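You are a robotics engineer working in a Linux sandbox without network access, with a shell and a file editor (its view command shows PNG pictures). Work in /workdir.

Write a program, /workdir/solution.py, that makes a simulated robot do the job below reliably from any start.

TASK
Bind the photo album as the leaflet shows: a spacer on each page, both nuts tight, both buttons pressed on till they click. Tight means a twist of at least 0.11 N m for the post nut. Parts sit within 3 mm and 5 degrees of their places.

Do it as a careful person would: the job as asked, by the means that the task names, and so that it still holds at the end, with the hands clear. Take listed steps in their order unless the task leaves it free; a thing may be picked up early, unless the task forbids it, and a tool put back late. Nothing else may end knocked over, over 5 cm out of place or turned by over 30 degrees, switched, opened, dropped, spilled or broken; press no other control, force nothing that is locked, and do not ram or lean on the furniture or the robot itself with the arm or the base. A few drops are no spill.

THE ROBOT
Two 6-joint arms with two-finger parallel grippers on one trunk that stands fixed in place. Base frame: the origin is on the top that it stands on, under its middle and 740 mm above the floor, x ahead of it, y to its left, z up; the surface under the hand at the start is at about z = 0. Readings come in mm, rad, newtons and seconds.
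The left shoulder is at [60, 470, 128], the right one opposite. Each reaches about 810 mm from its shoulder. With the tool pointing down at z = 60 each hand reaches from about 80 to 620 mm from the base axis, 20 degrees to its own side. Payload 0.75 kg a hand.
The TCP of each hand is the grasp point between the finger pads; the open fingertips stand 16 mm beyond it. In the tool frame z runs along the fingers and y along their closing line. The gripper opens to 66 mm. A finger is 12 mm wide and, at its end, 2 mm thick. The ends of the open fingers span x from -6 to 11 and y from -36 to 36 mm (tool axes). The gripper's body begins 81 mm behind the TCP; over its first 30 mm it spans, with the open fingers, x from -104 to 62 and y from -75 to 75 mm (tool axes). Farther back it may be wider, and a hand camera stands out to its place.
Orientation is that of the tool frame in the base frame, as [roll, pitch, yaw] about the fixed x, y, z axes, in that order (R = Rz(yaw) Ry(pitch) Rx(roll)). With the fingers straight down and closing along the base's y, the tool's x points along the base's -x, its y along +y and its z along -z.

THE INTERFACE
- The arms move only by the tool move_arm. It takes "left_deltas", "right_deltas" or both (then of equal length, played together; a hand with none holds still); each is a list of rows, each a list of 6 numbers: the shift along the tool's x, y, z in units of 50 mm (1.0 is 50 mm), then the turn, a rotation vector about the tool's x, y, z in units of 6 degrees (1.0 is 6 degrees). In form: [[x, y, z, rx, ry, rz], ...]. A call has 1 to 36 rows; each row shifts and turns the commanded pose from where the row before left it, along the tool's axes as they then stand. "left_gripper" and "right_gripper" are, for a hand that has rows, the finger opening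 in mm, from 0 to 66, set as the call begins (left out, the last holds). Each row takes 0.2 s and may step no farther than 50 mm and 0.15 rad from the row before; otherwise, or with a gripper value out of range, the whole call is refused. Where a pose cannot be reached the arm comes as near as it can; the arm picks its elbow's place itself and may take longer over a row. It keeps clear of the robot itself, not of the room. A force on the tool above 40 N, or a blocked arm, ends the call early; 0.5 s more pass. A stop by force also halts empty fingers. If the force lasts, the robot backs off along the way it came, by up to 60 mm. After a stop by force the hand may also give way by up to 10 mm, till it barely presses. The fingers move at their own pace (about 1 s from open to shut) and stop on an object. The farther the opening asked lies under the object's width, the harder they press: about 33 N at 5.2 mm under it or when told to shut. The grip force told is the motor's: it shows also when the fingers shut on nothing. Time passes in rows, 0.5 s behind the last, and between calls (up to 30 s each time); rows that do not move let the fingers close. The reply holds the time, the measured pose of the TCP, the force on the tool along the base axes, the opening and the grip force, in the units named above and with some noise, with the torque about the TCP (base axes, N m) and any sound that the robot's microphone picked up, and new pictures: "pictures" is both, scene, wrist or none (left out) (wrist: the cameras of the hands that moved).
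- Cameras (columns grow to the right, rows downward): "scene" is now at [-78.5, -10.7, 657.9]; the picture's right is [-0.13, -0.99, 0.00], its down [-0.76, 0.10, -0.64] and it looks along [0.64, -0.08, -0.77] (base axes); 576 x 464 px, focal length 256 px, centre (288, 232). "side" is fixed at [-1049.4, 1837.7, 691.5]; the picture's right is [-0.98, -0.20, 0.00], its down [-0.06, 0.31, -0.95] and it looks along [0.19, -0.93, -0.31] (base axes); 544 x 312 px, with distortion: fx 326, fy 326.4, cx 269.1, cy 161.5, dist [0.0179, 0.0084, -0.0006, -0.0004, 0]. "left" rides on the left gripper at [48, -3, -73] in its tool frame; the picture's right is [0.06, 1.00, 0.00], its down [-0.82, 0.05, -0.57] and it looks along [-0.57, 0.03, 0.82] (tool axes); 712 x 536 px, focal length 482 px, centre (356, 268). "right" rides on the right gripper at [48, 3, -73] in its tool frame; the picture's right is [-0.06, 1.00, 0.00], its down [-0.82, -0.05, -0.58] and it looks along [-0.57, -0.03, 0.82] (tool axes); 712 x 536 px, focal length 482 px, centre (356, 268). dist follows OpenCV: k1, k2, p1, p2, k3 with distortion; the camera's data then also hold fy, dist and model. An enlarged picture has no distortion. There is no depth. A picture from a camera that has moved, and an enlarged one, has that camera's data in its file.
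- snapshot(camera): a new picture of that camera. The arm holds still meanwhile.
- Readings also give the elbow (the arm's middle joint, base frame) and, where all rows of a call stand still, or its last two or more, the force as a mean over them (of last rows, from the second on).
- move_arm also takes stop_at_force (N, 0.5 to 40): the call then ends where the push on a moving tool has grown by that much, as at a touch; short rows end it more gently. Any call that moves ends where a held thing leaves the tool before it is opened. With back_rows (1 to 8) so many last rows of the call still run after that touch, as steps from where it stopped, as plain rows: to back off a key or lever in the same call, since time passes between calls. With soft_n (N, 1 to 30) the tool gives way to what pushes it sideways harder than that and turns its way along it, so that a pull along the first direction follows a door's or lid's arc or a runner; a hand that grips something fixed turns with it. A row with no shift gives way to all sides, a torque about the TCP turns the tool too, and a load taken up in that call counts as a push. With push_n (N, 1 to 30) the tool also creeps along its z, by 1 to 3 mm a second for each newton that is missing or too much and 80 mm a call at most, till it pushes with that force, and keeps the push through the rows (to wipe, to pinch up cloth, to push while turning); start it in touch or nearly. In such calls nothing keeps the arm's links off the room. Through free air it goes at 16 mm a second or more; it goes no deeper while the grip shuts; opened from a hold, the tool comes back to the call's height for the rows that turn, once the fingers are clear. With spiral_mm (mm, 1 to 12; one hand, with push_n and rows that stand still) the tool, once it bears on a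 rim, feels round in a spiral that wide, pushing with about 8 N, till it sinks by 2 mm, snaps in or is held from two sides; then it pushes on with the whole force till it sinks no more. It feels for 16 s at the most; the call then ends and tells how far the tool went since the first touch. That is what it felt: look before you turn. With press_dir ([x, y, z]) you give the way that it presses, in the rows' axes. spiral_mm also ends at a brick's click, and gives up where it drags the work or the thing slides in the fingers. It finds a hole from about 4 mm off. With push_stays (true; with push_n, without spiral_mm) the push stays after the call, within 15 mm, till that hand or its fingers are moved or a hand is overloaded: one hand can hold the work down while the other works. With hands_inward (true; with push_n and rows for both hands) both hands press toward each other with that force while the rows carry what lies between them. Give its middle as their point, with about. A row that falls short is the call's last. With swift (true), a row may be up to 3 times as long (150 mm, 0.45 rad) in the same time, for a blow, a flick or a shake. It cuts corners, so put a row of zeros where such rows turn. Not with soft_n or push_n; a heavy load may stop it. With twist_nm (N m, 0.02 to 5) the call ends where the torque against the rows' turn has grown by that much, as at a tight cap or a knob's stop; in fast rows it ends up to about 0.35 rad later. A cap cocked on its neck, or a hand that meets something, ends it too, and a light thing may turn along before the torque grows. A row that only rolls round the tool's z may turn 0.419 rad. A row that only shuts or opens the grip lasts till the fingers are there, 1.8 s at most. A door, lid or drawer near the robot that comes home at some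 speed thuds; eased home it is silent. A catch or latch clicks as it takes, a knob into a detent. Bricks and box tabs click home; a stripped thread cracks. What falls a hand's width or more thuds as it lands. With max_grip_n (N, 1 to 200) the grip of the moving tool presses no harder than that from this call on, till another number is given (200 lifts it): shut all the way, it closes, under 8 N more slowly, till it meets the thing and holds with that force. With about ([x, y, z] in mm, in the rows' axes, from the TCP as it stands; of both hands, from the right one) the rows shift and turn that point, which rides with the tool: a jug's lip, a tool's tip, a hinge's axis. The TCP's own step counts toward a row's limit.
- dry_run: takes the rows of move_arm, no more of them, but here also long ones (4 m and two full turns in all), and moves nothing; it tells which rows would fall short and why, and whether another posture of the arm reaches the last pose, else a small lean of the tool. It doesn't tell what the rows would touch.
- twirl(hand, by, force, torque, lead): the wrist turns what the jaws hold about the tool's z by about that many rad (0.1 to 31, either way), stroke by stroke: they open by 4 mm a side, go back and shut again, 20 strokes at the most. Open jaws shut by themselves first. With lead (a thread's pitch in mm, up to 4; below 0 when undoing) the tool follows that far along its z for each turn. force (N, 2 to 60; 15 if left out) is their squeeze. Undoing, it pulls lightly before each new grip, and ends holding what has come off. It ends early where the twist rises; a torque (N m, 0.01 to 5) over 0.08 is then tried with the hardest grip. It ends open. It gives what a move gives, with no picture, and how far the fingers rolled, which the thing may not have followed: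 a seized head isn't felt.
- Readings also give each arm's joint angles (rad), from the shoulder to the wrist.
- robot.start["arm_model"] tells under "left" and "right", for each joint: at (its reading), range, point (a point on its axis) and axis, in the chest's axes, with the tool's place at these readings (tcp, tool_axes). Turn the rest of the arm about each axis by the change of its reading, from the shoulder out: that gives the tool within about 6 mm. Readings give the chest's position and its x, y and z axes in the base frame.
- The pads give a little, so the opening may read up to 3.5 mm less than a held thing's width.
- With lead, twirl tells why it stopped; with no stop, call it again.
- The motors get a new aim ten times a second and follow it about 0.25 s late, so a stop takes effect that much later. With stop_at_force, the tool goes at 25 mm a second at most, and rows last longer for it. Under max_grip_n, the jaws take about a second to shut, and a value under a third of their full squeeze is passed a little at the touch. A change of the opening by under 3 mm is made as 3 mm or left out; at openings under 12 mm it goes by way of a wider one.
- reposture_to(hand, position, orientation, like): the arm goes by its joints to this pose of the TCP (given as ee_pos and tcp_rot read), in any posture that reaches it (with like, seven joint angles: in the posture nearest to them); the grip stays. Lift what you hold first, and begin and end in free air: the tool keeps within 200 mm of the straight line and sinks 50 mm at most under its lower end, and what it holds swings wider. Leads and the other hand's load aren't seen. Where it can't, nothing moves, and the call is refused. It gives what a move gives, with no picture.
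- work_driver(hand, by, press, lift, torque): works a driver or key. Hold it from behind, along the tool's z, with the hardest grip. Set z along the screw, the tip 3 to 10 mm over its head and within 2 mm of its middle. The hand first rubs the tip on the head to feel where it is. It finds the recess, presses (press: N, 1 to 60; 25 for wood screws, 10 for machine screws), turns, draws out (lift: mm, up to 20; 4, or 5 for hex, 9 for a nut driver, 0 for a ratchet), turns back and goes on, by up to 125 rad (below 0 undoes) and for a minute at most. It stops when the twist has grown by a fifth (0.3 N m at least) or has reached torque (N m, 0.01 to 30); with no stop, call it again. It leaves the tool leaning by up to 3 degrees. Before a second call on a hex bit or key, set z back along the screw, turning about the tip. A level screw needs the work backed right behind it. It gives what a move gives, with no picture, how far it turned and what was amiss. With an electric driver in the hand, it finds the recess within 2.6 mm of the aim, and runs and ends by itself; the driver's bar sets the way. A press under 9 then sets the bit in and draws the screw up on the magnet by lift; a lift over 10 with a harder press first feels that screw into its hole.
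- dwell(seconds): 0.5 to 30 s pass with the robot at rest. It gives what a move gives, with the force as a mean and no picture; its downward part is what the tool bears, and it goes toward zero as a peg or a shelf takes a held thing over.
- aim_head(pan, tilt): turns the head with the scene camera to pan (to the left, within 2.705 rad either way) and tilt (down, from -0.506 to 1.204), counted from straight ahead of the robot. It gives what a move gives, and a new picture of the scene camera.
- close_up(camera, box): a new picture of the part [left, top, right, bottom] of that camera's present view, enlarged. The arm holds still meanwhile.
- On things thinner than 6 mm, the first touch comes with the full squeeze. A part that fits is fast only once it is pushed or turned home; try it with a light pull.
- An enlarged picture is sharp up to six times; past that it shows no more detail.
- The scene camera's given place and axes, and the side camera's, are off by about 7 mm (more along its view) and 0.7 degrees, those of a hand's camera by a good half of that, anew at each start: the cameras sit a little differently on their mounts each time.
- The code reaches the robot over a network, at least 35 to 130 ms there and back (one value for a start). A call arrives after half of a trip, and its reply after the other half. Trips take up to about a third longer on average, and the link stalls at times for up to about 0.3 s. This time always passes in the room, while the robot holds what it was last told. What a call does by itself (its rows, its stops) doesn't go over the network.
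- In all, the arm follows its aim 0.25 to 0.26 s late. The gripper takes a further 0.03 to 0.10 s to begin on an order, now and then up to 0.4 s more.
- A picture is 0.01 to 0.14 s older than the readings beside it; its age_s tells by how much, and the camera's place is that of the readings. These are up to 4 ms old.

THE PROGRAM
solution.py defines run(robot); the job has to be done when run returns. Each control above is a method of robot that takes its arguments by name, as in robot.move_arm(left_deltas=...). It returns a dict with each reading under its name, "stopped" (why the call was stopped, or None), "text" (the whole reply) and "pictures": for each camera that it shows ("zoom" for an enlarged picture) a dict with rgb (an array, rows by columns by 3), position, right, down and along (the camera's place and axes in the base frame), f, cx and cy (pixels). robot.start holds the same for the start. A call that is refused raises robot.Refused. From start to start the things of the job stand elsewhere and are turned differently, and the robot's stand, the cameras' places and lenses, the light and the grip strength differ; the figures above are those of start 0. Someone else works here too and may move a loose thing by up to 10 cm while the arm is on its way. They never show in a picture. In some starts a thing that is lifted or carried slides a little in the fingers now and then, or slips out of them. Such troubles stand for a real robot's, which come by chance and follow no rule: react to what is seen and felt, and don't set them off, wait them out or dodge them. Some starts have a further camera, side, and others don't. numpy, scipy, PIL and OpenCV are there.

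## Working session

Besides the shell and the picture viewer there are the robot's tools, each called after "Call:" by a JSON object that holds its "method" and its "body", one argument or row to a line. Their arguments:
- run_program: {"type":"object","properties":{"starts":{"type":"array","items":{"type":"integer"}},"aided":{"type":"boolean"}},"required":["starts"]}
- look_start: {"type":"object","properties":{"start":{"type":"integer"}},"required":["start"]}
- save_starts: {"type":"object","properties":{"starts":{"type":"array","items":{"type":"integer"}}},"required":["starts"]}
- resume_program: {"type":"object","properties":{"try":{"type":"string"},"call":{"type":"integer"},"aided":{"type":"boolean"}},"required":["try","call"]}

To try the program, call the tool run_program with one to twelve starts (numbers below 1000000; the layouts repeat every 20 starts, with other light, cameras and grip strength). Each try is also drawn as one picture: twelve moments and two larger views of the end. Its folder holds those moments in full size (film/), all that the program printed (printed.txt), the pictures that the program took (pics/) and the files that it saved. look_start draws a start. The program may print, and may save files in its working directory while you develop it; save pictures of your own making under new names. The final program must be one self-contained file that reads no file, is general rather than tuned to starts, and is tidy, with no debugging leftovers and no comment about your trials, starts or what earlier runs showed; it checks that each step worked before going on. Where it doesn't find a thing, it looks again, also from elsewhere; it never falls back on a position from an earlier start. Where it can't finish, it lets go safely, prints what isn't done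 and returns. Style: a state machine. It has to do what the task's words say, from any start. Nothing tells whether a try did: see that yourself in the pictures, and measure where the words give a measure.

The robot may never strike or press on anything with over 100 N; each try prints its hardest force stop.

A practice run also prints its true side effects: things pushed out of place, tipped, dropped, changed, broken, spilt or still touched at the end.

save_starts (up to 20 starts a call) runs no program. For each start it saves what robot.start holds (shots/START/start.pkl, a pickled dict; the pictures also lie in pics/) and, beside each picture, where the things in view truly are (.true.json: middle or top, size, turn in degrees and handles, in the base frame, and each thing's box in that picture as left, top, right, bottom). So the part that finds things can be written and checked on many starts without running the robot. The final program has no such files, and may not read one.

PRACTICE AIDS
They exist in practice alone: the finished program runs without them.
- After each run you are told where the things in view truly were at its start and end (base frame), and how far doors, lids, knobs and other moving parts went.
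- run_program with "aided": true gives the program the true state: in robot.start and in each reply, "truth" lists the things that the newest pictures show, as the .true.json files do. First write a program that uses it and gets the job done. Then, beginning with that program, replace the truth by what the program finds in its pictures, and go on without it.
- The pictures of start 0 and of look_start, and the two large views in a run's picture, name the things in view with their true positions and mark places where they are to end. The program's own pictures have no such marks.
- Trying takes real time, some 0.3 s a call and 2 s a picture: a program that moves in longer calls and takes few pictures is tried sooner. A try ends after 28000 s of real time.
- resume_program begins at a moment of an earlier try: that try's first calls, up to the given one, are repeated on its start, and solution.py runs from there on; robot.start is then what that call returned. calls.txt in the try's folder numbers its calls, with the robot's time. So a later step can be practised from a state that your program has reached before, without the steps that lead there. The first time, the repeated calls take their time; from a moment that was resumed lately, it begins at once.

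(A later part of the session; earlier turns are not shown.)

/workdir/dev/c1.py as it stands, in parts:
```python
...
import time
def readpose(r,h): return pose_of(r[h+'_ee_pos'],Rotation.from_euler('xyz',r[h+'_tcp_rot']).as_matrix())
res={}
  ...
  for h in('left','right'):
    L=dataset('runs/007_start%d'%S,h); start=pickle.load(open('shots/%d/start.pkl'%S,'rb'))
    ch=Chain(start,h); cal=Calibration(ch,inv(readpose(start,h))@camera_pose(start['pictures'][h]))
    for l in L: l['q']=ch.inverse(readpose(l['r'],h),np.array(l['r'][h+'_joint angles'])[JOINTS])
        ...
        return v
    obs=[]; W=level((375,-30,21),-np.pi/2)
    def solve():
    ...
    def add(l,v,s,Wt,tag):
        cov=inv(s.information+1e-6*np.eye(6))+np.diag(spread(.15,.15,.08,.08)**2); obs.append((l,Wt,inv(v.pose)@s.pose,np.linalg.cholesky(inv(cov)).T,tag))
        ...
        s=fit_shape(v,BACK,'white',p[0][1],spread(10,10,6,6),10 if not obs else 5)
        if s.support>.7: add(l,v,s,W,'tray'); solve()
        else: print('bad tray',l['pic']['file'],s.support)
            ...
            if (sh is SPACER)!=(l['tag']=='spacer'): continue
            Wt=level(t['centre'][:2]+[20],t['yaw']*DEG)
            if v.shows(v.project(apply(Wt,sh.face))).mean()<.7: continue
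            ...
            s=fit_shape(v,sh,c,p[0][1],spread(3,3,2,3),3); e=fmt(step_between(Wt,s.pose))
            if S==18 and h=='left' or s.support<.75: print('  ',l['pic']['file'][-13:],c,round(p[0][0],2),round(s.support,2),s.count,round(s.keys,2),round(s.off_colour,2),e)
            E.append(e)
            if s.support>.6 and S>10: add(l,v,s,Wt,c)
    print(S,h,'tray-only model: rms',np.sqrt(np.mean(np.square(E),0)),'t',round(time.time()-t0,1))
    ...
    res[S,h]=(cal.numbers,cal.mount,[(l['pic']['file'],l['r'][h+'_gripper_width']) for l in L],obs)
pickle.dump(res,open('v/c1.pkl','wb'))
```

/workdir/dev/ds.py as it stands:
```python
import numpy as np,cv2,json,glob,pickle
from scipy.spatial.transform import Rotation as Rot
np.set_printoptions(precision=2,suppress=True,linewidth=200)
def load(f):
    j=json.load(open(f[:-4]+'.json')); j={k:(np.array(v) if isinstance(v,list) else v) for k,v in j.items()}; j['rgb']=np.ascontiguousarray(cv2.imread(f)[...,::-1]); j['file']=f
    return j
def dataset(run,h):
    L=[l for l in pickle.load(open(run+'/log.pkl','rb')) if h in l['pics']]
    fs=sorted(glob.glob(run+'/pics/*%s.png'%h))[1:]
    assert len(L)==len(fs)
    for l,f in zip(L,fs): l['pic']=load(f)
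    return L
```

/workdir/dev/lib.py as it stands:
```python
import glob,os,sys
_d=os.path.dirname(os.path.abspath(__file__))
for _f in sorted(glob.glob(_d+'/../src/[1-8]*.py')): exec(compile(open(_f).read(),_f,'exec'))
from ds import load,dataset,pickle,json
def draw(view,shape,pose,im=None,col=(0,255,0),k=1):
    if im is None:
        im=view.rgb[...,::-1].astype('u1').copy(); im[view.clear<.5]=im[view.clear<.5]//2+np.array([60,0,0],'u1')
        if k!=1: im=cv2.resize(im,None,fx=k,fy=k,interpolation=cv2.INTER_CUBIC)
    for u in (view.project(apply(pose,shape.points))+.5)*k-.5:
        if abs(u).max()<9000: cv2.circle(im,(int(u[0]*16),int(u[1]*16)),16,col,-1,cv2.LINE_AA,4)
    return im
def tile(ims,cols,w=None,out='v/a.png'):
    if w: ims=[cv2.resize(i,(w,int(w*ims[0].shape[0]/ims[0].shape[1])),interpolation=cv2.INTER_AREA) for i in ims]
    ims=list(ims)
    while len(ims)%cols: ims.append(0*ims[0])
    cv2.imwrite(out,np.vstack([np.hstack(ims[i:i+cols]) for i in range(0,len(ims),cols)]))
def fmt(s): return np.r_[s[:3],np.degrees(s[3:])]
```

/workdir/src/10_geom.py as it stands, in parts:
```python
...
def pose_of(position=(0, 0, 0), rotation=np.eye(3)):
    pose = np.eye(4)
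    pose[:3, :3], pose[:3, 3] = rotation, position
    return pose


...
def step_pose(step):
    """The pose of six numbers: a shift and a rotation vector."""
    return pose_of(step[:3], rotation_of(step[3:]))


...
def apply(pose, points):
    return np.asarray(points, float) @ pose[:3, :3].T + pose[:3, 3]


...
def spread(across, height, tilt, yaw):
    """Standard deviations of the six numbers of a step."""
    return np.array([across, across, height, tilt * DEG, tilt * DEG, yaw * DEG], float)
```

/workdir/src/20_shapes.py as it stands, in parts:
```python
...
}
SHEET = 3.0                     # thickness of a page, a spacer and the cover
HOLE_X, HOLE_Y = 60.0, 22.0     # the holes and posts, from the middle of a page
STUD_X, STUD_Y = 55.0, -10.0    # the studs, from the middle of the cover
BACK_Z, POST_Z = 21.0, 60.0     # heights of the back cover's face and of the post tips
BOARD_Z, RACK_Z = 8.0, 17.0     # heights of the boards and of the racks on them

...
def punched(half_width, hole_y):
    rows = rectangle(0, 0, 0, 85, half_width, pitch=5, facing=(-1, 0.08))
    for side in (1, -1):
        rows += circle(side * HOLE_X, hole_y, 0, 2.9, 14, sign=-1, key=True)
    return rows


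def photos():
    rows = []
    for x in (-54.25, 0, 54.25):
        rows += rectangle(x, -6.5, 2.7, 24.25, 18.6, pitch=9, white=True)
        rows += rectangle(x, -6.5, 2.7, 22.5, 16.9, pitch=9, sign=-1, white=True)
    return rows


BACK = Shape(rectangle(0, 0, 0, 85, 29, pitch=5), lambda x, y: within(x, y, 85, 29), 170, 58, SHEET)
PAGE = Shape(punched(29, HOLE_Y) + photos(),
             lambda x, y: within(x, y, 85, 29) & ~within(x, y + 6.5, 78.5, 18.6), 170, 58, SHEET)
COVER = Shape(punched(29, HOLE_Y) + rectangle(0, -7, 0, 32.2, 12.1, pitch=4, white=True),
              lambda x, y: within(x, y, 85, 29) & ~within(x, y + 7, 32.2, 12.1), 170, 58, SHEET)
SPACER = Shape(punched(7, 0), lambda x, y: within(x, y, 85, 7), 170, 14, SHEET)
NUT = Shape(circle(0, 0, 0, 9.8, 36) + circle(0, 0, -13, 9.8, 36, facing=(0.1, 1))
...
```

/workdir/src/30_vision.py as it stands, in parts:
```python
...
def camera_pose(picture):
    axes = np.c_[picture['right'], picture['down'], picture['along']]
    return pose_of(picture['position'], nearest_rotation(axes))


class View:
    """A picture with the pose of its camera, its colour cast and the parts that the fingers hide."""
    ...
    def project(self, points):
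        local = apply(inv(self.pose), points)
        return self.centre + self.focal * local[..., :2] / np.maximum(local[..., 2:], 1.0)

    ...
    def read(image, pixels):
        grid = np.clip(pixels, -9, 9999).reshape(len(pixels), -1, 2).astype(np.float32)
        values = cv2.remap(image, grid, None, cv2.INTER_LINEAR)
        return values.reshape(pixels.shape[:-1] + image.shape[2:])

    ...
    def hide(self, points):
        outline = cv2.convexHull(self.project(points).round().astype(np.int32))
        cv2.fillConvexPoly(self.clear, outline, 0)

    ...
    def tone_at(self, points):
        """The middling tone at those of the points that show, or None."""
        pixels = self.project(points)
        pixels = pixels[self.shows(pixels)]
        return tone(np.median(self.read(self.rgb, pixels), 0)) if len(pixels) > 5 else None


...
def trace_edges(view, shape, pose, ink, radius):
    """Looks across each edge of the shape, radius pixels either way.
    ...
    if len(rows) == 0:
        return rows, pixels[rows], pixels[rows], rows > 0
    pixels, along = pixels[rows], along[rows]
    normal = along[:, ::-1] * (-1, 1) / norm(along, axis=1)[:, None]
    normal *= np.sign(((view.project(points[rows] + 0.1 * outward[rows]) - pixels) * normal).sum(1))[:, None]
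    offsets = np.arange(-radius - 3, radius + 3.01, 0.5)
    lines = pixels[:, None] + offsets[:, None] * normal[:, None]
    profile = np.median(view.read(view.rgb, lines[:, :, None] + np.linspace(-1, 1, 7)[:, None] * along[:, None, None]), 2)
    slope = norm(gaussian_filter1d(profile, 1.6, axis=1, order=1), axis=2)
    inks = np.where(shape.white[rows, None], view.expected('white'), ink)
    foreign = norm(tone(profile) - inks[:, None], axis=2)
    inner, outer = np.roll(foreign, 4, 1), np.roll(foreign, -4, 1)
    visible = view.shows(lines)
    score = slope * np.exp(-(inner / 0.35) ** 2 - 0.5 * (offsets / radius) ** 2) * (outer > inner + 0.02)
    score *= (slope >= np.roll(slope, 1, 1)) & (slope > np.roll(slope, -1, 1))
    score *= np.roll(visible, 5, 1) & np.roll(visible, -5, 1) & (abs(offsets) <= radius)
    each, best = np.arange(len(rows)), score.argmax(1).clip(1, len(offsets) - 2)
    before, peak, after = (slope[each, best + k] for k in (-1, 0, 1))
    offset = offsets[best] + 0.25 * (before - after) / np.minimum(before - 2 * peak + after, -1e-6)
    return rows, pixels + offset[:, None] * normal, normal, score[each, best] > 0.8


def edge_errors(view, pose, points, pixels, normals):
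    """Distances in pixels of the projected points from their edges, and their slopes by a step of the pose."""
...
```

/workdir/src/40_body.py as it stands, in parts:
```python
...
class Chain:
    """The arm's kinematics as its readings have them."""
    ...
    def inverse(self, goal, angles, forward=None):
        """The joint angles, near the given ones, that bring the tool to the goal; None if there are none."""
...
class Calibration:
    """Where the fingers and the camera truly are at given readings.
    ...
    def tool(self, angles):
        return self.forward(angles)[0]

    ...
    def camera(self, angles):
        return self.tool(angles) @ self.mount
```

View /workdir/v/a.png

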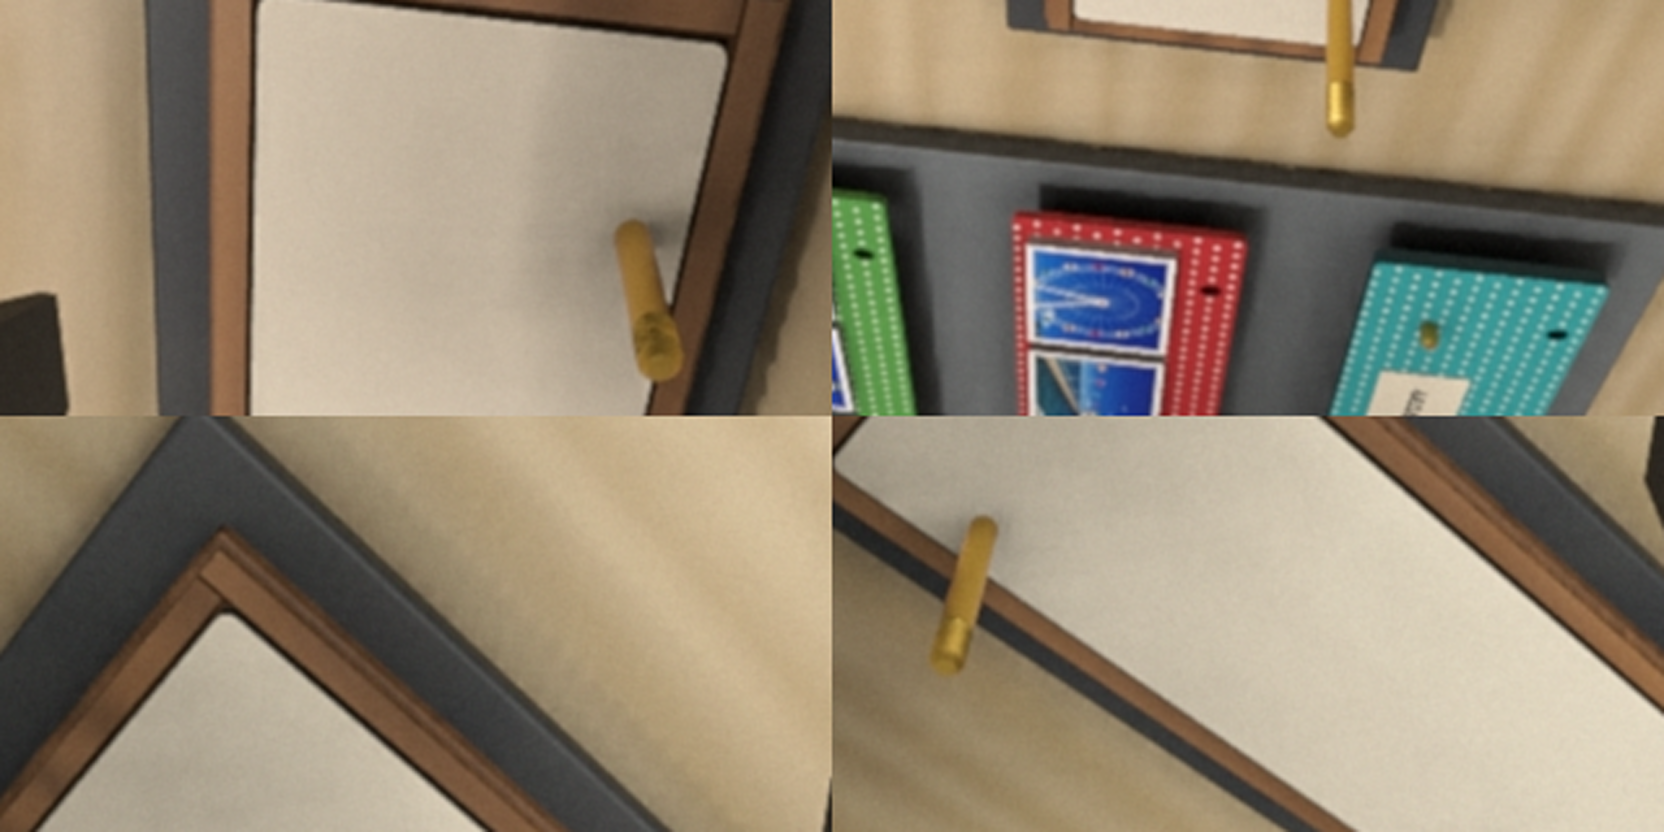

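```bash
cd /workdir; cat > dev/c2.py <<'EOF'
from lib import *
res=pickle.load(open('v/c1.pkl','rb'))
def readpose(r,h): return pose_of(r[h+'_ee_pos'],Rotation.from_euler('xyz',r[h+'_tcp_rot']).as_matrix())
names='back_z back_hx back_hy photo_z photo_dx photo_hx photo_hy photo_cy border hole_r hole_x hole_y cover_z label_hx label_hy label_cy page_hx page_hy sp_hy'.split()
def deform(sh,d):
    P=sh.points.copy(); O=sh.outward; d=dict(zip(names,d))
    if sh is BACK: return P+O*[d['back_hx'],d['back_hy'],0]+[0,0,d['back_z']]
    k=sh.key; w=sh.white; o=~k&~w
    P[o]+=O[o]*[d['page_hx'],d['sp_hy'] if sh is SPACER else d['page_hy'],0]
    P[k]+=-O[k]*d['hole_r']; P[k,0]+=np.sign(P[k,0])*d['hole_x']
    if sh is not SPACER: P[k,1]+=d['hole_y']
    if sh is PAGE:
        c=np.c_[np.round(P[:,0]/54.25)*54.25,np.full(len(P),-6.5),P[:,2]]; out=np.sign(((P-c)*O).sum(1))[:,None]
        P[w]+=(out*O*[d['photo_hx'],d['photo_hy'],0]+(out<0)*O*d['border']+np.c_[np.sign(c[:,0])*d['photo_dx'],0*c[:,0]+d['photo_cy'],0*c[:,0]+d['photo_z']])[w]
    if sh is COVER:
        P[w]+=O[w]*[d['label_hx'],d['label_hy'],0]+[0,d['label_cy'],0]; P[:,2]+=d['cover_z']
    P[:,2]-=.5
    return P
for key in [(18,'left'),(18,'right'),(19,'right'),(19,'left')]:
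    S,h=key; start=pickle.load(open('shots/%d/start.pkl'%S,'rb')); cal=Calibration(Chain(start,h),inv(readpose(start,h))@camera_pose(start['pictures'][h])); cal.numbers=res[key][0]
    D={}
    for l,W,M,U,tag in res[key][3]:
        sh={'tray':BACK,'teal':COVER,'kraft':SPACER}.get(tag,PAGE); v=View(l['pic'],cal.camera(l['q'])); t=cal.tool(l['q']); w=33
        for s in(1,-1): v.hide(apply(t,np.array([[6,w-1,17],[-6,w-1,17],[6,w+3,17],[-22,w-1,-50],[25,w+40,-50],[-22,w+60,-50],[16,w-1,-50]])*(1,s,1)))
        pose=v.pose@M
        if norm(pose[:3,3]-W[:3,3])>4: continue
        rows,px,n,f=trace_edges(v,sh,pose,v.tone_at(apply(pose,sh.face)),2.5); e,_=edge_errors(v,pose,sh.points[rows],px,n); f&=abs(e)<1.2
        if f.mean()<.8: continue
        D.setdefault(l['pic']['file'],[l,v,[]])[2].append((sh,W,rows[f],px[f],n[f],tag))
    D=list(D.values()); nk=len(cal.PRIOR); nd=len(names)
    sg=spread(.1,.1,.05,.05)
    def f(z):
        cal.numbers=z[:nk]*cal.PRIOR; d=z[nk:nk+nd]; b=z[nk+nd]; r=[z[:nk],d/1.5,z[nk+nd:]]; PP={id(s):deform(s,d) for s in(BACK,PAGE,COVER,SPACER)}
        for i,(l,v,items) in enumerate(D):
            v.pose=cal.camera(l['q'])@step_pose(sg*z[nk+nd+1+6*i:nk+nd+7+6*i])
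            for sh,W,rows,px,n,tag in items: r.append((((v.project(apply(W,PP[id(sh)][rows]))-px)*n).sum(1)+b)/.3)
        return np.concatenate(r)
    z=np.r_[cal.numbers/cal.PRIOR,np.zeros(nd+1+6*len(D))]
    r=least_squares(f,z,loss='soft_l1',max_nfev=12); z=r.x; x=z[:nk]*cal.PRIOR
    print(key,len(D),'rms px',.3*np.sqrt(np.mean(r.fun[len(z):]**2)),'bias',z[nk+nd],'view noise',fmt(sg*np.sqrt((z[nk+nd+1:].reshape(-1,6)**2).mean(0))))
    print('  ',' '.join('%s %.2f'%a for a in zip(names,z[nk:nk+nd])))
    print('  ',np.degrees(x[:6]),np.degrees(x[6:10]),fmt(x[10:16]),x[16:19],np.degrees(x[19:]))
EOF
time python dev/c2.py
```

```text
(18, 'left') 24 rms px 0.2462739133553556 bias 0.19462177995099839 view noise [0.05 0.11 0.16 0.03 0.03 0.05]
   back_z 1.98 back_hx 0.15 back_hy 0.05 photo_z 0.30 photo_dx -0.25 photo_hx -0.18 photo_hy -0.07 photo_cy -0.03 border -0.15 hole_r 0.07 hole_x 0.01 hole_y -0.04 cover_z -0.00 label_hx -0.00 label_hy -0.00 label_cy -0.00 page_hx -0.00 page_hy -0.01 sp_hy 0.04
   [ 1.19  0.23 -0.2  -3.72  1.62  0.78] [ 0.02 -0.22 -0.06 -0.04] [-2.6  -7.24 -0.52 -0.31 -0.43 -0.03] [ 3.49 -2.61 -1.48] [ 0.07 -0.13]
(18, 'right') 24 rms px 0.1971638704840148 bias 0.46363889808492387 view noise [0.06 0.13 0.21 0.05 0.03 0.05]
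   back_z 1.82 back_hx 0.19 back_hy -0.00 photo_z 0.33 photo_dx -0.23 photo_hx -0.16 photo_hy -0.04 photo_cy -0.06 border -0.13 hole_r 0.03 hole_x 0.04 hole_y -0.04 cover_z 2.08 label_hx -0.12 label_hy -0.07 label_cy 0.06 page_hx -0.17 page_hy -0.06 sp_hy 0.00
   [ 0.02  0.01 -0.17 -0.01 -1.83 -2.02] [ 0.06 -0.11  0.05  0.05] [-5.44  0.53 -2.22  0.14  0.15 -0.05] [-7.76 -0.42 -0.64] [0.25 0.05]
(19, 'right') 24 rms px 0.2135765459598983 bias 0.3165802892379806 view noise [0.03 0.03 0.01 0.02 0.03 0.01]
   back_z 1.27 back_hx 0.19 back_hy 0.09 photo_z 0.30 photo_dx -0.23 photo_hx -0.13 photo_hy -0.02 photo_cy -0.05 border -0.08 hole_r 0.02 hole_x 0.02 hole_y -0.04 cover_z 1.81 label_hx -0.10 label_hy -0.03 label_cy 0.05 page_hx -0.08 page_hy -0.02 sp_hy 0.04
   [-0.54  0.81 -0.85  1.71  1.26 -1.84] [-0.08 -0.08 -0.13 -0.05] [ 0.55  1.28  4.82 -0.05  0.21 -0.06] [-0.03 -1.61 -0.15] [ 0.33 -0.09]
(19, 'left') 18 rms px 0.22446150081365784 bias 0.3764834093337873 view noise [0.04 0.02 0.04 0.02 0.03 0.02]
   back_z 1.94 back_hx 0.02 back_hy 0.02 photo_z 0.29 photo_dx -0.22 photo_hx -0.17 photo_hy -0.07 photo_cy -0.06 border -0.16 hole_r 0.05 hole_x 0.02 hole_y -0.06 cover_z 0.00 label_hx 0.00 label_hy 0.00 label_cy 0.00 page_hx -0.07 page_hy -0.04 sp_hy 0.03
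   [-1.22  0.62  0.1   3.95  0.07  0.32] [-0.07  0.04  0.12  0.15] [ 0.54 -5.47 -3.55  0.01  0.25 -0.01] [1.53 3.21 1.58] [-0.66 -0.48]
real	2m9.967s
user	2m2.191s
sys	0m0.576s
```

```bash
cd /workdir; python - <<'EOF'
import re
s=open('src/20_shapes.py').read()
s=s.replace("SHEET = 3.0                     # thickness of a page, a spacer and the cover\n","")
s=s.replace("BACK_Z, POST_Z = 21.0, 60.0","BACK_Z, POST_Z = 22.0, 60.0").replace("8.0, 17.0 ","8.0, 16.5 ")
s=s.replace("0, 2.9, 14","0, 3.0, 14").replace("(-54.25, 0, 54.25)","(-54, 0, 54)").replace("-6.5, 2.7, 24.25, 18.6","-6.5, 3, 24, 18.5").replace("-6.5, 2.7, 22.5, 16.9","-6.5, 3, 22.5, 17").replace("78.5, 18.6), 170, 58, SHEET","78, 18.5), 170, 58, 2.0")
s=s.replace("32.2, 12.1), 170, 58, SHEET","32, 12), 170, 58, 4.0").replace("32.2, 12.1","32, 12").replace("85, 29), 170, 58, SHEET","85, 29), 170, 58, 4.0").replace("170, 14, SHEET","170, 14, 3.0")
open('src/20_shapes.py','w').write(s)
s=open('dev/c1.py').read()
s=s.replace("(375,-30,21)","(375,-30,BACK_Z)").replace("t['centre'][:2]+[20]","t['centre'][:2]+[RACK_Z+sh.height]").replace("+14,20,","+14,Wt[2,3],").replace("if S==18 and h=='left' or s.support<.75","if s.support<.75").replace("if s.support>.7: add(l,v,s,W,'tray')","if s.support>.7 and s.count>55: add(l,v,s,W,'tray')").replace("s.support>.6 and S>10","s.support>.8 and S>10")
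open('dev/c1.py','w').write(s)
s=open('dev/c2.py').read()
s=s.replace("54.25","54").replace("    P[:,2]-=.5\n","    if sh is SPACER: P[:,2]+=d['sp_z']\n").replace("sp_hy'.split","sp_hy sp_z'.split").replace("[(18,'left'),(18,'right'),(19,'right'),(19,'left')]","[(int(sys.argv[1]),sys.argv[2])]").replace("max_nfev=12","max_nfev=7")
open('dev/c2.py','w').write(s)
EOF
export OMP_NUM_THREADS=1; python dev/c1.py | grep -v '^   [/0-9]'; (python dev/c2.py 18 right & python dev/c2.py 19 left; wait)
sed -i 's|slope = norm(gaussian_filter1d(profile, 1.6, axis=1, order=1), axis=2)|slope = norm(gaussian_filter1d(profile ** 2 / 255, 1.6, axis=1, order=1), axis=2)|' src/30_vision.py;  (python dev/c2.py 18 right & python dev/c2.py 19 left; wait)
```

```text
18 left tray-only model: rms [1.27 0.65 0.94 0.73 0.44 0.07] t 5.8
   fit 0.96 [ 1.17 -0.08 -0.21 -3.63  1.4   0.75] [ 0.03  0.02 -0.04 -0.07] [-2.68 -7.18  0.08 -0.29 -0.49 -0.03] [ 3.74 -2.63 -0.73] [0.36 0.07]
   rms tray [0.15 0.16 0.16 0.2  0.07 0.05] all [0.16 0.14 0.3  0.68 0.22 0.07]
18 right tray-only model: rms [2.93 1.38 0.71 0.73 0.58 0.16] t 4.4
   fit 1.46 [-0.   -0.35 -0.2   0.08 -2.07 -2.05] [0.12 0.18 0.35 0.17] [-5.75  0.65 -0.04  0.24  0.13 -0.07] [-7.55 -0.49  1.23] [0.04 0.26]
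   rms tray [0.24 0.2  0.19 0.24 0.1  0.04] all [0.23 0.3  0.69 0.66 0.48 0.15]
19 left tray-only model: rms [2.91 0.99 1.06 0.83 0.56 0.06] t 6.6
   fit 2.96 [-1.22 -0.37  0.3   3.96  0.12  0.3 ] [ 0.15 -0.01  0.02  0.05] [ 0.59 -5.41 -3.47  0.06  0.12 -0.01] [2.06 2.83 0.48] [-0.18  0.02]
   rms tray [1.98 0.17 0.55 0.36 0.74 0.1 ] all [0.89 0.23 0.59 0.81 0.52 0.07]
19 right tray-only model: rms [0.65 0.62 1.22 0.63 0.45 0.07] t 5.3
   fit 1.23 [-0.56  0.33 -0.83  1.73  1.14 -1.88] [-0.01  0.09 -0.22 -0.1 ] [ 0.39  1.33  5.4  -0.    0.13 -0.07] [ 0.05 -1.48 -0.51] [0.1  0.16]
   rms tray [0.33 0.17 0.21 0.3  0.07 0.07] all [0.23 0.18 0.41 0.55 0.3  0.06]
0 left tray-only model: rms [1.07 1.01 1.18 0.81 0.58 0.08] t 6.7
   fit 0.65 [-1.45  0.   -0.34  3.38  0.89  2.69] [-0.14  0.22 -0.08  0.13] [ 8.92 -1.35  1.69 -0.1   0.24 -0.08] [-0.54  1.58  0.39] [-0.22  0.38]
   rms tray [0.14 0.13 0.26 0.21 0.11 0.04] all [0.14 0.13 0.26 0.21 0.11 0.04]
0 right tray-only model: rms [1.83 0.48 0.62 0.49 0.31 0.46] t 4.9
   fit 0.58 [-0.08  0.29  0.04 -0.02  0.43 -1.34] [-0.17 -0.09  0.09 -0.16] [-3.32 -2.06  3.85  0.42 -0.11 -0.05] [ 0.76 -0.41  0.7 ] [0.07 0.11]
   rms tray [0.14 0.18 0.23 0.14 0.04 0.04] all [0.14 0.18 0.23 0.14 0.04 0.04]
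3 left tray-only model: rms [2.95 0.51 0.45 0.67 0.33 0.11] t 8.0
   fit 0.73 [ 0.01  0.41 -0.8  -0.15 -0.7  -1.84] [-0.01  0.49 -0.22  0.03] [-2.79 -2.92  5.93  0.14  0.29  0.07] [-3.58  0.73  1.19] [ 0.04 -0.03]
   rms tray [0.13 0.16 0.25 0.15 0.08 0.05] all [0.13 0.16 0.25 0.15 0.08 0.05]
3 right tray-only model: rms [0.81 0.84 0.5  0.33 0.17 0.43] t 7.2
   fit 0.57 [-1.09 -0.46 -0.15  2.68  0.28  1.1 ] [-0.03  0.2   0.15 -0.18] [ 0.25  2.14  0.48 -0.11  0.36  0.04] [-0.8  -0.6  -0.18] [0.27 0.52]
   rms tray [0.04 0.12 0.19 0.14 0.08 0.05] all [0.04 0.12 0.19 0.14 0.08 0.05]
(19, 'left') 23 rms px 0.246911943057696 bias 0.34612516745772415 view noise [0.02 0.02 0.01 0.02 0.02 0.01]
   back_z -0.29 back_hx -0.09 back_hy -0.01 photo_z 0.10 photo_dx 0.01 photo_hx 0.06 photo_hy 0.06 photo_cy -0.07 border 0.07 hole_r -0.05 hole_x 0.04 hole_y -0.01 cover_z -0.00 label_hx -0.00 label_hy -0.00 label_cy -0.00 page_hx 0.00 page_hy 0.01 sp_hy 0.03 sp_z 0.06
   [-1.23 -0.15  0.28  3.98  0.06  0.3 ] [ 0.12 -0.02  0.01  0.07] [ 0.59 -5.52 -3.97  0.02  0.23 -0.01] [1.73 3.04 0.51] [-0.26 -0.15]
(18, 'right') 24 rms px 0.22209186366613012 bias 0.4148067308108029 view noise [0.03 0.03 0.02 0.02 0.02 0.02]
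   back_z -0.12 back_hx 0.14 back_hy 0.00 photo_z 0.07 photo_dx 0.01 photo_hx 0.09 photo_hy 0.08 photo_cy -0.06 border 0.13 hole_r -0.08 hole_x 0.04 hole_y -0.02 cover_z 0.01 label_hx 0.09 label_hy 0.05 label_cy 0.06 page_hx -0.13 page_hy -0.02 sp_hy 0.01 sp_z 0.01
   [ 0.   -0.16 -0.19  0.06 -1.96 -2.03] [0.06 0.05 0.21 0.13] [-5.63  0.58 -1.12  0.17  0.19 -0.07] [-7.71 -0.57  0.12] [0.1  0.14]
(19, 'left') 23 rms px 0.21638091212291835 bias 0.17995602711949332 view noise [0.03 0.02 0.01 0.02 0.02 0.01]
   back_z -0.35 back_hx -0.15 back_hy -0.05 photo_z 0.06 photo_dx 0.00 photo_hx 0.02 photo_hy 0.02 photo_cy -0.02 border 0.00 hole_r 0.03 hole_x 0.02 hole_y -0.01 cover_z 0.00 label_hx 0.00 label_hy -0.00 label_cy -0.00 page_hx -0.00 page_hy -0.02 sp_hy 0.01 sp_z 0.09
   [-1.23 -0.04  0.23  3.98  0.07  0.31] [ 0.08  0.   -0.    0.05] [ 0.58 -5.48 -4.12  0.04  0.23 -0.01] [1.69 3.06 0.44] [-0.26 -0.19]
(18, 'right') 24 rms px 0.21433197487821784 bias 0.1757126550383178 view noise [0.02 0.02 0.01 0.02 0.02 0.  ]
   back_z -0.11 back_hx 0.02 back_hy -0.03 photo_z 0.02 photo_dx -0.01 photo_hx 0.04 photo_hy 0.04 photo_cy -0.01 border 0.06 hole_r 0.00 hole_x -0.00 hole_y -0.03 cover_z 0.02 label_hx 0.04 label_hy 0.03 label_cy 0.06 page_hx -0.07 page_hy -0.03 sp_hy 0.01 sp_z 0.12
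   [ 0.01 -0.27 -0.18  0.05 -2.   -2.01] [0.06 0.07 0.36 0.25] [-5.73  0.65 -0.38  0.19  0.24 -0.07] [-7.63 -0.61  0.87] [0.05 0.21]
```

```bash
cd /workdir
sed -i 's|offset = offsets\[best\] + 0.25|offset = offsets[best] - 0.15 + 0.25|' src/30_vision.py
sed -i 's|PRIOR = np.r_.*|PRIOR = np.r_[0.03, 0.008, 0.01, 0.05, 0.035, 0.04, [0.003] * 4, [5.0] * 3, [0.005] * 3, 8.0, 8.0, 1.5, 0.004, 0.004]|' src/40_body.py
export OMP_NUM_THREADS=1; python dev/c1.py | grep 'fit\|model'
cat > dev/c3.py <<'EOF'
from lib import *
res=pickle.load(open('v/c1.pkl','rb'))
ims=[]
for key in res:
    x,mount,files,_=res[key]
    for f,w in files[-1:]+files[-3:-2]:
        v=View(load(f),mount); row=[]
        for s in(1,-1):
            X,Z=np.meshgrid(np.arange(-30,25,.25),np.arange(-30,24,.25)); px=v.project(np.stack([X,0*X+s*w/2,Z],-1))
            im=(255*(v.read(v.rgb,px)/255)**.6).astype('u1')[...,::-1].copy()
            for a in(-5,0,5): cv2.line(im,((a+30)*4,170),((a+30)*4,216),(0,0,255),1)
            cv2.line(im,(60,46*4),(180,46*4),(0,0,255),1); ims.append(im)
tile(ims,8)
EOF
python dev/c3.py
```

```text
18 left tray-only model: rms [1.84 0.63 0.57 0.21 0.26 0.08] t 9.7
   fit 0.69 [ 1.19  0.16 -0.29 -3.66  1.46  0.79] [-0.05  0.01 -0.04 -0.02] [-2.63 -7.21 -0.21 -0.28 -0.43 -0.01] [ 3.52 -2.47 -1.14] [ 0.27 -0.06]
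18 right tray-only model: rms [2.64 0.43 1.05 0.21 0.08 0.05] t 5.0
   fit 0.82 [ 0.02  0.01 -0.27  0.03 -1.91 -2.04] [-0.03  0.04  0.1   0.03] [-5.66  0.55 -1.83  0.13  0.23 -0.03] [-7.86 -0.64 -1.05] [0.13 0.04]
19 left tray-only model: rms [2.28 0.61 0.77 0.16 0.2  0.05] t 6.0
   fit 2.7 [-1.21  0.13  0.12  3.94  0.12  0.35] [-0.01  0.05 -0.05  0.01] [ 0.65 -5.46 -4.31  0.06  0.21 -0.01] [ 1.62  3.06 -0.25] [-0.35 -0.26]
19 right tray-only model: rms [0.34 0.37 0.63 0.21 0.07 0.05] t 5.4
   fit 0.76 [-0.53  0.42 -0.82  1.69  1.26 -1.87] [-0.08 -0.04 -0.16 -0.01] [ 0.51  1.32  5.18 -0.05  0.18 -0.03] [-0.02 -1.53 -1.13] [0.13 0.09]
0 left tray-only model: rms [0.76 0.62 0.46 0.16 0.11 0.06] t 5.9
   fit 0.44 [-1.31 -0.12 -0.09  3.47  0.97  2.9 ] [ 0.02  0.04 -0.06  0.01] [ 9.79 -1.5   0.66 -0.07  0.11 -0.04] [1.28 1.66 0.29] [-0.13  0.05]
0 right tray-only model: rms [1.74 0.3  0.85 0.32 0.13 0.45] t 4.9
   fit 0.44 [-0.05  0.07 -0.03  0.02  0.47 -1.33] [ 0.02 -0.02  0.02 -0.08] [-2.9  -2.11  3.03  0.4  -0.1  -0.02] [ 1.07 -0.37  0.55] [-0.02 -0.02]
3 left tray-only model: rms [3.1  0.83 0.79 0.2  0.07 0.07] t 5.9
   fit 0.63 [-0.2   0.17 -0.28 -0.15 -0.59 -2.06] [ 0.12  0.04 -0.11  0.  ] [-2.29 -2.77  5.12  0.15  0.23  0.03] [-5.08 -1.29  0.66] [ 0.13 -0.2 ]
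3 right tray-only model: rms [1.58 0.5  0.96 0.42 0.59 0.5 ] t 5.6
   fit 0.49 [-1.01 -0.23 -0.11  2.76  0.32  1.21] [-0.03  0.01  0.05 -0.05] [ 0.67  2.2  -0.39 -0.13  0.32  0.02] [-0.36 -1.33 -0.08] [0.18 0.25]
```

View /workdir/v/a.png

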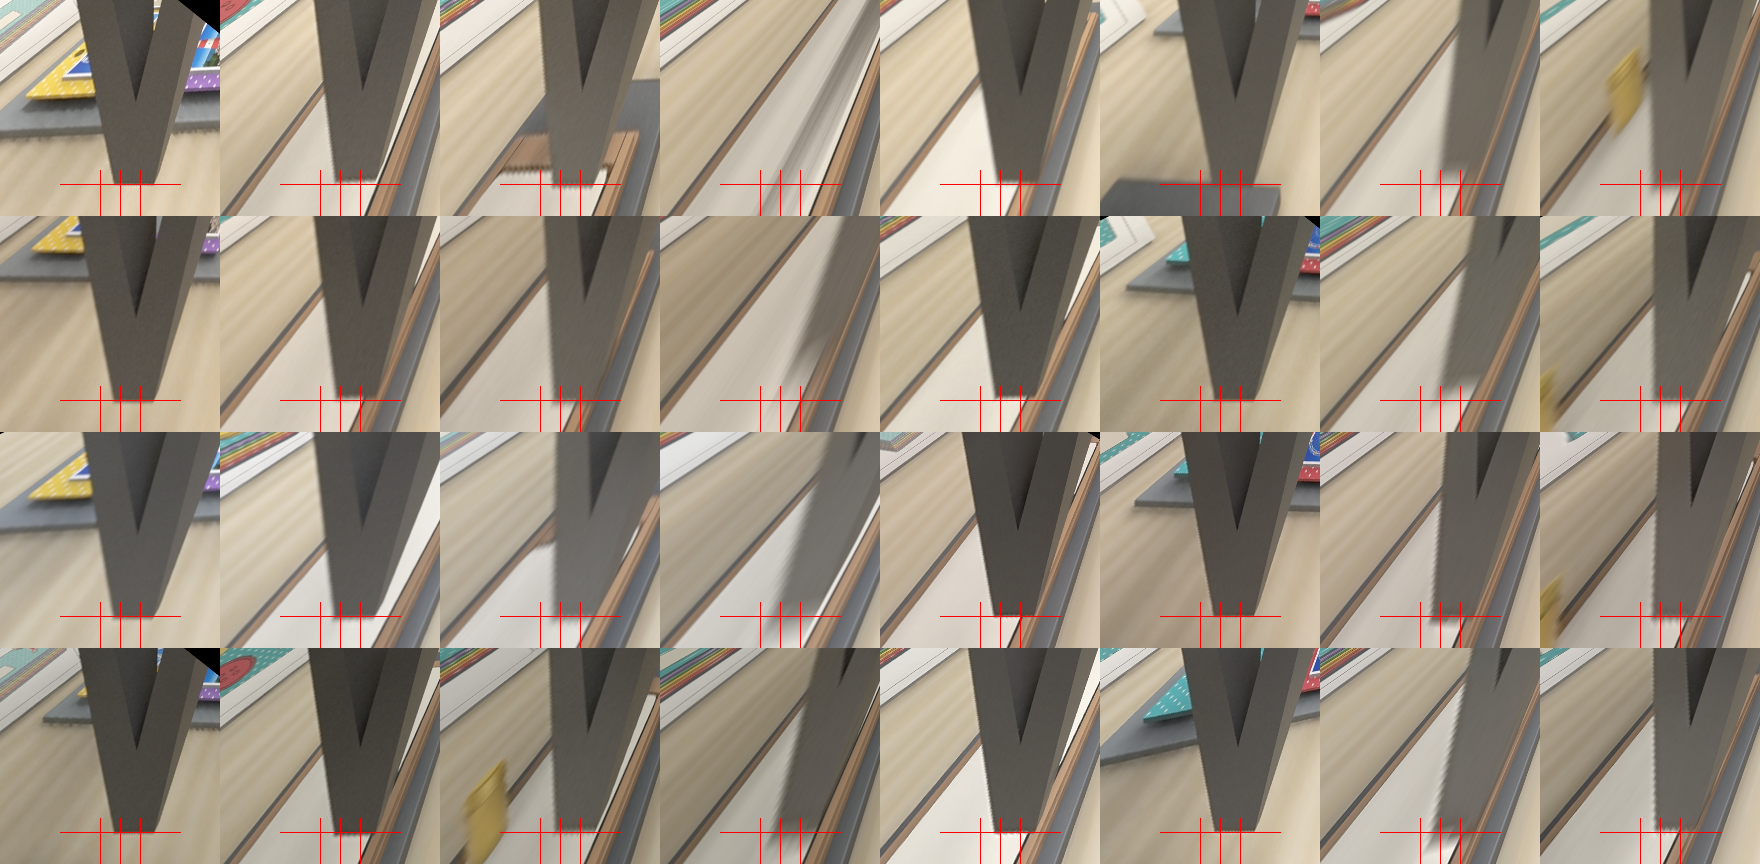

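```bash
cd /workdir
cat dev/e4.py; python - <<'EOF'
import sys; sys.path.insert(0,'dev')
from lib import *
L=pickle.load(open('runs/006_start0/log.pkl','rb')); start=pickle.load(open('shots/0/start.pkl','rb'))
def readpose(r,h): return pose_of(r[h+'_ee_pos'],Rotation.from_euler('xyz',r[h+'_tcp_rot']).as_matrix())
np.set_printoptions(precision=1,suppress=True,linewidth=200)
pq=None
for l in L[:60]:
    h=l['h']; ch=Chain(start,h); q=ch.inverse(readpose(l['r'],h),np.array(l['r'][h+'_joint angles'])[JOINTS]); qc=ch.inverse(pose_of(*l['cmd']),q)
    if pq is not None: print(l['tag'][:10].ljust(10),h[0],'dcmd',(qc-pc)*1e3,'dq',(q-pq)*1e3,'lag',(qc-q)*1e3)
    pq,pc=q,qc
EOF
```

```text
def run(robot):
    g=Rig(robot)
    g.go('left',[250,350,200],down(180))
    h='right'; K=Kin(robot.start,h)
    g.go(h,[375,-200,150],down(270))
    P=np.array([375,-80,105.])
    g.go(h,P,down(270),tag='tray',still=2)
    q0=K.ik(P,down(270),joints(g.r,h))
    def gq(q,tag,**kw):
        p,R=K.fk(q); g.go(h,p,R,tag=tag,**kw); g.log[-1]['q']=q.copy(); g.log[-1]['qm']=K.ik(*g.pose(h),q)
    for i in range(8): gq(q0,'zero')
    for i in range(16): gq(q0+np.array([0,1e-5*(i%2*2-1),0,0,0,0]),'tiny')
    for i in range(16): gq(q0+np.array([0,3e-4*(i%2*2-1),0,0,0,0]),'small')
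    for i in range(16): gq(q0+np.array([0,3e-3*(i%2*2-1),0,0,0,0]),'med')
    for i in range(16): gq(q0+np.array([0,3e-2*(i%2*2-1),0,0,0,0]),'big')
    for i in range(16): gq(q0+np.array([0,3e-2*(i%2*2-1),0,0,0,0]),'bigslow',step=4)
    for i in range(16): gq(q0+np.array([0,3e-2*(i%2*2-1),0,0,0,0]),'bigstop',stop_at_force=30)
    g.save()
           r dcmd [  145.7   649.9  -534.7    -1.2  -115.3 -1424.2] dq [  138.8   636.4  -536.9   -11.   -111.  -1411. ] lag [  3.3  12.8   1.3   3.6   3.5 -14.7]
tray       r dcmd [ 182.7  330.7 -362.7    0.1   32.1  182.7] dq [ 189.   343.5 -362.8   -2.    41.4  167.1] lag [-3.  -0.   1.4  5.7 -5.8  0.9]
zero       r dcmd [-0.  0. -0.  0. -0. -0.] dq [ 0.1  0.3 -0.5  0.   0.2  0.1] lag [-3.1 -0.3  1.9  5.7 -6.   0.8]
zero       r dcmd [-0.  0. -0.  0. -0. -0.] dq [-0.   0.5 -0.9  0.   0.4 -0. ] lag [-3.1 -0.9  2.8  5.7 -6.4  0.8]
zero       r dcmd [0. 0. 0. 0. 0. 0.] dq [0. 0. 0. 0. 0. 0.] lag [-3.1 -0.9  2.8  5.7 -6.4  0.8]
zero       r dcmd [-0.  0. -0.  0. -0. -0.] dq [ 0.1  0.3 -0.5  0.   0.2  0.1] lag [-3.2 -1.2  3.3  5.7 -6.6  0.7]
zero       r dcmd [ 0.  0. -0. -0. -0.  0.] dq [-0.2  0.2 -0.4 -0.   0.2 -0.2] lag [-3.1 -1.4  3.7  5.7 -6.7  0.8]
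zero       r dcmd [-0. -0.  0.  0.  0. -0.] dq [ 0.7 -0.6  1.4 -1.6 -2.   1. ] lag [-3.8 -0.8  2.3  7.3 -4.7 -0.2]
zero       r dcmd [ 0. -0.  0. -0. -0.  0.] dq [-0.2  0.2 -0.4 -0.   0.2 -0.2] lag [-3.6 -1.   2.7  7.3 -4.9 -0. ]
zero       r dcmd [-0.  0. -0.  0. -0. -0.] dq [ 0.1  0.3 -0.5  0.   0.2  0.1] lag [-3.8 -1.3  3.3  7.3 -5.1 -0.1]
tiny       r dcmd [-0. -0. -0.  0.  0.  0.] dq [0. 0. 0. 0. 0. 0.] lag [-3.8 -1.3  3.3  7.3 -5.1 -0.1]
tiny       r dcmd [ 0.  0.  0. -0. -0. -0.] dq [0. 0. 0. 0. 0. 0.] lag [-3.8 -1.3  3.3  7.3 -5.1 -0.1]
tiny       r dcmd [ 0. -0.  0. -0. -0.  0.] dq [-0.2  0.2 -0.4 -0.   0.2 -0.2] lag [-3.6 -1.6  3.7  7.3 -5.3  0. ]
tiny       r dcmd [ 0.  0.  0. -0. -0. -0.] dq [0. 0. 0. 0. 0. 0.] lag [-3.6 -1.6  3.7  7.3 -5.3  0. ]
tiny       r dcmd [-0. -0. -0.  0.  0. -0.] dq [ 0.1  0.4 -0.3  0.  -0.1  0.1] lag [-3.7 -1.9  3.9  7.3 -5.2 -0.1]
tiny       r dcmd [ 0.  0.  0. -0. -0. -0.] dq [0. 0. 0. 0. 0. 0.] lag [-3.7 -1.9  3.9  7.3 -5.2 -0.1]
tiny       r dcmd [ 0. -0.  0. -0. -0.  0.] dq [-0.2  0.2 -0.4 -0.   0.2 -0.2] lag [-3.6 -2.2  4.3  7.3 -5.4  0. ]
tiny       r dcmd [-0.  0.  0.  0. -0. -0.] dq [ 0.1  0.3 -0.5  0.   0.2  0.1] lag [-3.7 -2.5  4.9  7.3 -5.6 -0.1]
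tiny       r dcmd [ 0. -0. -0. -0.  0.  0.] dq [-0.   0.1  0.2 -0.  -0.3  0. ] lag [-3.7 -2.6  4.6  7.3 -5.3 -0.1]
tiny       r dcmd [ 0.  0.  0. -0. -0.  0.] dq [0. 0. 0. 0. 0. 0.] lag [-3.7 -2.5  4.6  7.3 -5.3 -0.1]
tiny       r dcmd [-0. -0. -0.  0.  0. -0.] dq [-0. -0.  0.  0.  0. -0.] lag [-3.7 -2.6  4.6  7.3 -5.3 -0.1]
tiny       r dcmd [-0.  0.  0.  0. -0. -0.] dq [ 0.1  0.3 -0.5  0.   0.2  0.1] lag [-3.8 -2.8  5.1  7.3 -5.5 -0.2]
tiny       r dcmd [ 0. -0. -0. -0.  0.  0.] dq [-0.2  0.3 -0.2 -0.  -0.1 -0.2] lag [-3.7 -3.2  5.3  7.3 -5.4 -0.1]
tiny       r dcmd [ 0.  0.  0. -0. -0.  0.] dq [0. 0. 0. 0. 0. 0.] lag [-3.7 -3.1  5.3  7.3 -5.4 -0.1]
tiny       r dcmd [-0. -0. -0.  0.  0. -0.] dq [0. 0. 0. 0. 0. 0.] lag [-3.7 -3.2  5.3  7.3 -5.4 -0.1]
tiny       r dcmd [ 0.  0. -0. -0.  0.  0.] dq [ 0.   0.1  0.2 -0.  -0.3  0. ] lag [-3.7 -3.2  5.1  7.3 -5.1 -0.1]
small      r dcmd [-0.  -0.3 -0.   0.  -0.  -0. ] dq [ 0.1  0.3 -0.5  0.   0.2  0.1] lag [-3.8 -3.8  5.6  7.3 -5.3 -0.2]
small      r dcmd [ 0.   0.6 -0.  -0.   0.   0. ] dq [-0.7 -1.   1.6  1.3 -2.2 -0.8] lag [-3.1 -2.3  4.   6.  -3.1  0.7]
small      r dcmd [-0.  -0.6 -0.   0.   0.  -0. ] dq [ 0.2 -0.2  0.6 -0.  -0.5  0.2] lag [-3.3 -2.7  3.3  6.  -2.6  0.5]
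small      r dcmd [-0.   0.6  0.   0.  -0.  -0. ] dq [ 0.9  1.1 -1.2 -1.3  1.7  0.1] lag [-4.2 -3.2  4.6  7.3 -4.3  0.4]
small      r dcmd [ 0.  -0.6 -0.  -0.   0.   0. ] dq [-0.1 -0.3  0.5 -0.  -0.2 -0.1] lag [-4.1 -3.5  4.1  7.3 -4.   0.5]
small      r dcmd [-0.   0.6  0.   0.  -0.  -0. ] dq [-0.  0. -0.  0.  0.  2.] lag [-4.1 -2.9  4.1  7.3 -4.1 -1.5]
small      r dcmd [-0.  -0.6 -0.   0.   0.  -0. ] dq [0. 0. 0. 0. 0. 0.] lag [-4.1 -3.5  4.1  7.3 -4.1 -1.5]
small      r dcmd [ 0.   0.6  0.  -0.  -0.   0. ] dq [0. 0. 0. 0. 0. 0.] lag [-4.1 -2.9  4.1  7.3 -4.1 -1.5]
small      r dcmd [ 0.  -0.6 -0.  -0.   0.   0. ] dq [-0.1 -0.2  0.7 -0.  -0.5 -0.1] lag [-4.  -3.3  3.4  7.3 -3.6 -1.4]
small      r dcmd [ 0.   0.6  0.  -0.  -0.   0. ] dq [0. 0. 0. 0. 0. 0.] lag [-4.  -2.7  3.4  7.3 -3.6 -1.4]
small      r dcmd [ 0.  -0.6 -0.  -0.   0.   0. ] dq [-0.1 -0.2  0.7 -0.  -0.5 -0.1] lag [-3.9 -3.1  2.6  7.3 -3.1 -1.3]
small      r dcmd [ 0.   0.6  0.  -0.  -0.   0. ] dq [0. 0. 0. 0. 0. 0.] lag [-3.9 -2.5  2.6  7.3 -3.1 -1.3]
small      r dcmd [-0.  -0.6 -0.   0.   0.  -0. ] dq [0. 0. 0. 0. 0. 0.] lag [-3.9 -3.1  2.6  7.3 -3.1 -1.3]
small      r dcmd [ 0.   0.6  0.  -0.  -0.   0. ] dq [0. 0. 0. 0. 0. 0.] lag [-3.9 -2.5  2.6  7.3 -3.1 -1.3]
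small      r dcmd [ 0.  -0.6 -0.  -0.   0.   0. ] dq [-0.3 -0.1  0.1 -0.  -0.  -0.3] lag [-3.6 -3.   2.5  7.3 -3.  -1. ]
small      r dcmd [ 0.   0.6  0.  -0.  -0.   0. ] dq [0. 0. 0. 0. 0. 0.] lag [-3.6 -2.4  2.5  7.3 -3.  -1. ]
med        r dcmd [-0.  -3.3  0.   0.  -0.  -0. ] dq [-0.2  1.8 -3.4  0.3  4.4 -0.3] lag [-3.3 -7.5  5.9  7.  -7.4 -0.7]
med        r dcmd [ 0.  6. -0. -0.  0.  0.] dq [ 0.5 -0.6  1.7 -0.6 -6.7  0.6] lag [-3.8 -0.9  4.2  7.6 -0.7 -1.2]
med        r dcmd [-0. -6.  0.  0. -0. -0.] dq [-0.5  1.7 -3.5  0.6  7.5 -0.6] lag [-3.3 -8.6  7.7  7.  -8.2 -0.6]
med        r dcmd [ 0.  6. -0. -0.  0.  0.] dq [-0.2 -2.2  3.8 -0.6 -7.2 -0. ] lag [-3.1 -0.4  4.   7.6 -1.  -0.6]
med        r dcmd [-0. -6.  0.  0. -0. -0.] dq [ 0.1  0.4 -0.   0.6  5.2  0. ] lag [-3.2 -6.8  4.   7.  -6.2 -0.6]
med        r dcmd [ 0.  6. -0. -0.  0.  0.] dq [-0.3  0.5 -0.8  0.  -6.   0.7] lag [-2.9 -1.3  4.9  7.  -0.2 -1.3]
med        r dcmd [-0. -6.  0.  0. -0. -0.] dq [-0.2  0.8 -1.1 -0.   6.6 -1.2] lag [-2.7 -8.1  5.9  7.  -6.8 -0.1]
med        r dcmd [ 0.  6. -0. -0.  0.  0.] dq [-0.1 -0.3  0.5  0.8 -6.  -0.2] lag [-2.6 -1.8  5.4  6.2 -0.9  0.2]
med        r dcmd [-0. -6.  0.  0.  0. -0.] dq [ 0.4 -2.   4.  -1.1  0.9  0.6] lag [-3.  -5.8  1.4  7.3 -1.8 -0.4]
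med        r dcmd [ 0.  6.  0. -0. -0.  0.] dq [-0.3  2.  -2.7  0.3 -2.9 -0.3] lag [-2.8 -1.8  4.1  7.   1.1 -0.1]
med        r dcmd [-0. -6.  0.  0. -0.  0.] dq [-0.1 -0.4  0.3  0.3  9.3 -0.2] lag [-2.7 -7.5  3.8  6.7 -8.2  0. ]
med        r dcmd [ 0.  6. -0. -0.  0. -0.] dq [ 0.5  0.1 -0.2 -0.9 -8.3  1.7] lag [-3.2 -1.6  4.   7.6  0.2 -1.7]
med        r dcmd [-0. -6.  0.  0. -0. -0.] dq [-0.5  0.6 -1.7  0.6  6.7 -1.6] lag [-2.7 -8.2  5.7  7.  -6.5 -0.1]
med        r dcmd [ 0.  6. -0. -0.  0.  0.] dq [-0.2 -1.7  2.8 -0.6 -6.8 -0.1] lag [-2.6 -0.5  2.9  7.6  0.3 -0. ]
med        r dcmd [-0. -6.  0.  0.  0. -0.] dq [ 0.1  0.4 -0.   0.6  5.2  0. ] lag [-2.7 -6.9  2.9  7.  -5.  -0. ]
med        r dcmd [ 0.  6. -0. -0. -0.  0.] dq [-0.3  0.5 -0.8  0.5 -1.8 -0.4] lag [-2.4 -1.4  3.7  6.5 -3.1  0.4]
big        r dcmd [ -0. -33.   0.   0.  -0.  -0.] dq [  0.1 -13.    0.1  -0.6   0.9   0.1] lag [ -2.4 -21.4   3.6   7.1  -4.    0.2]
```

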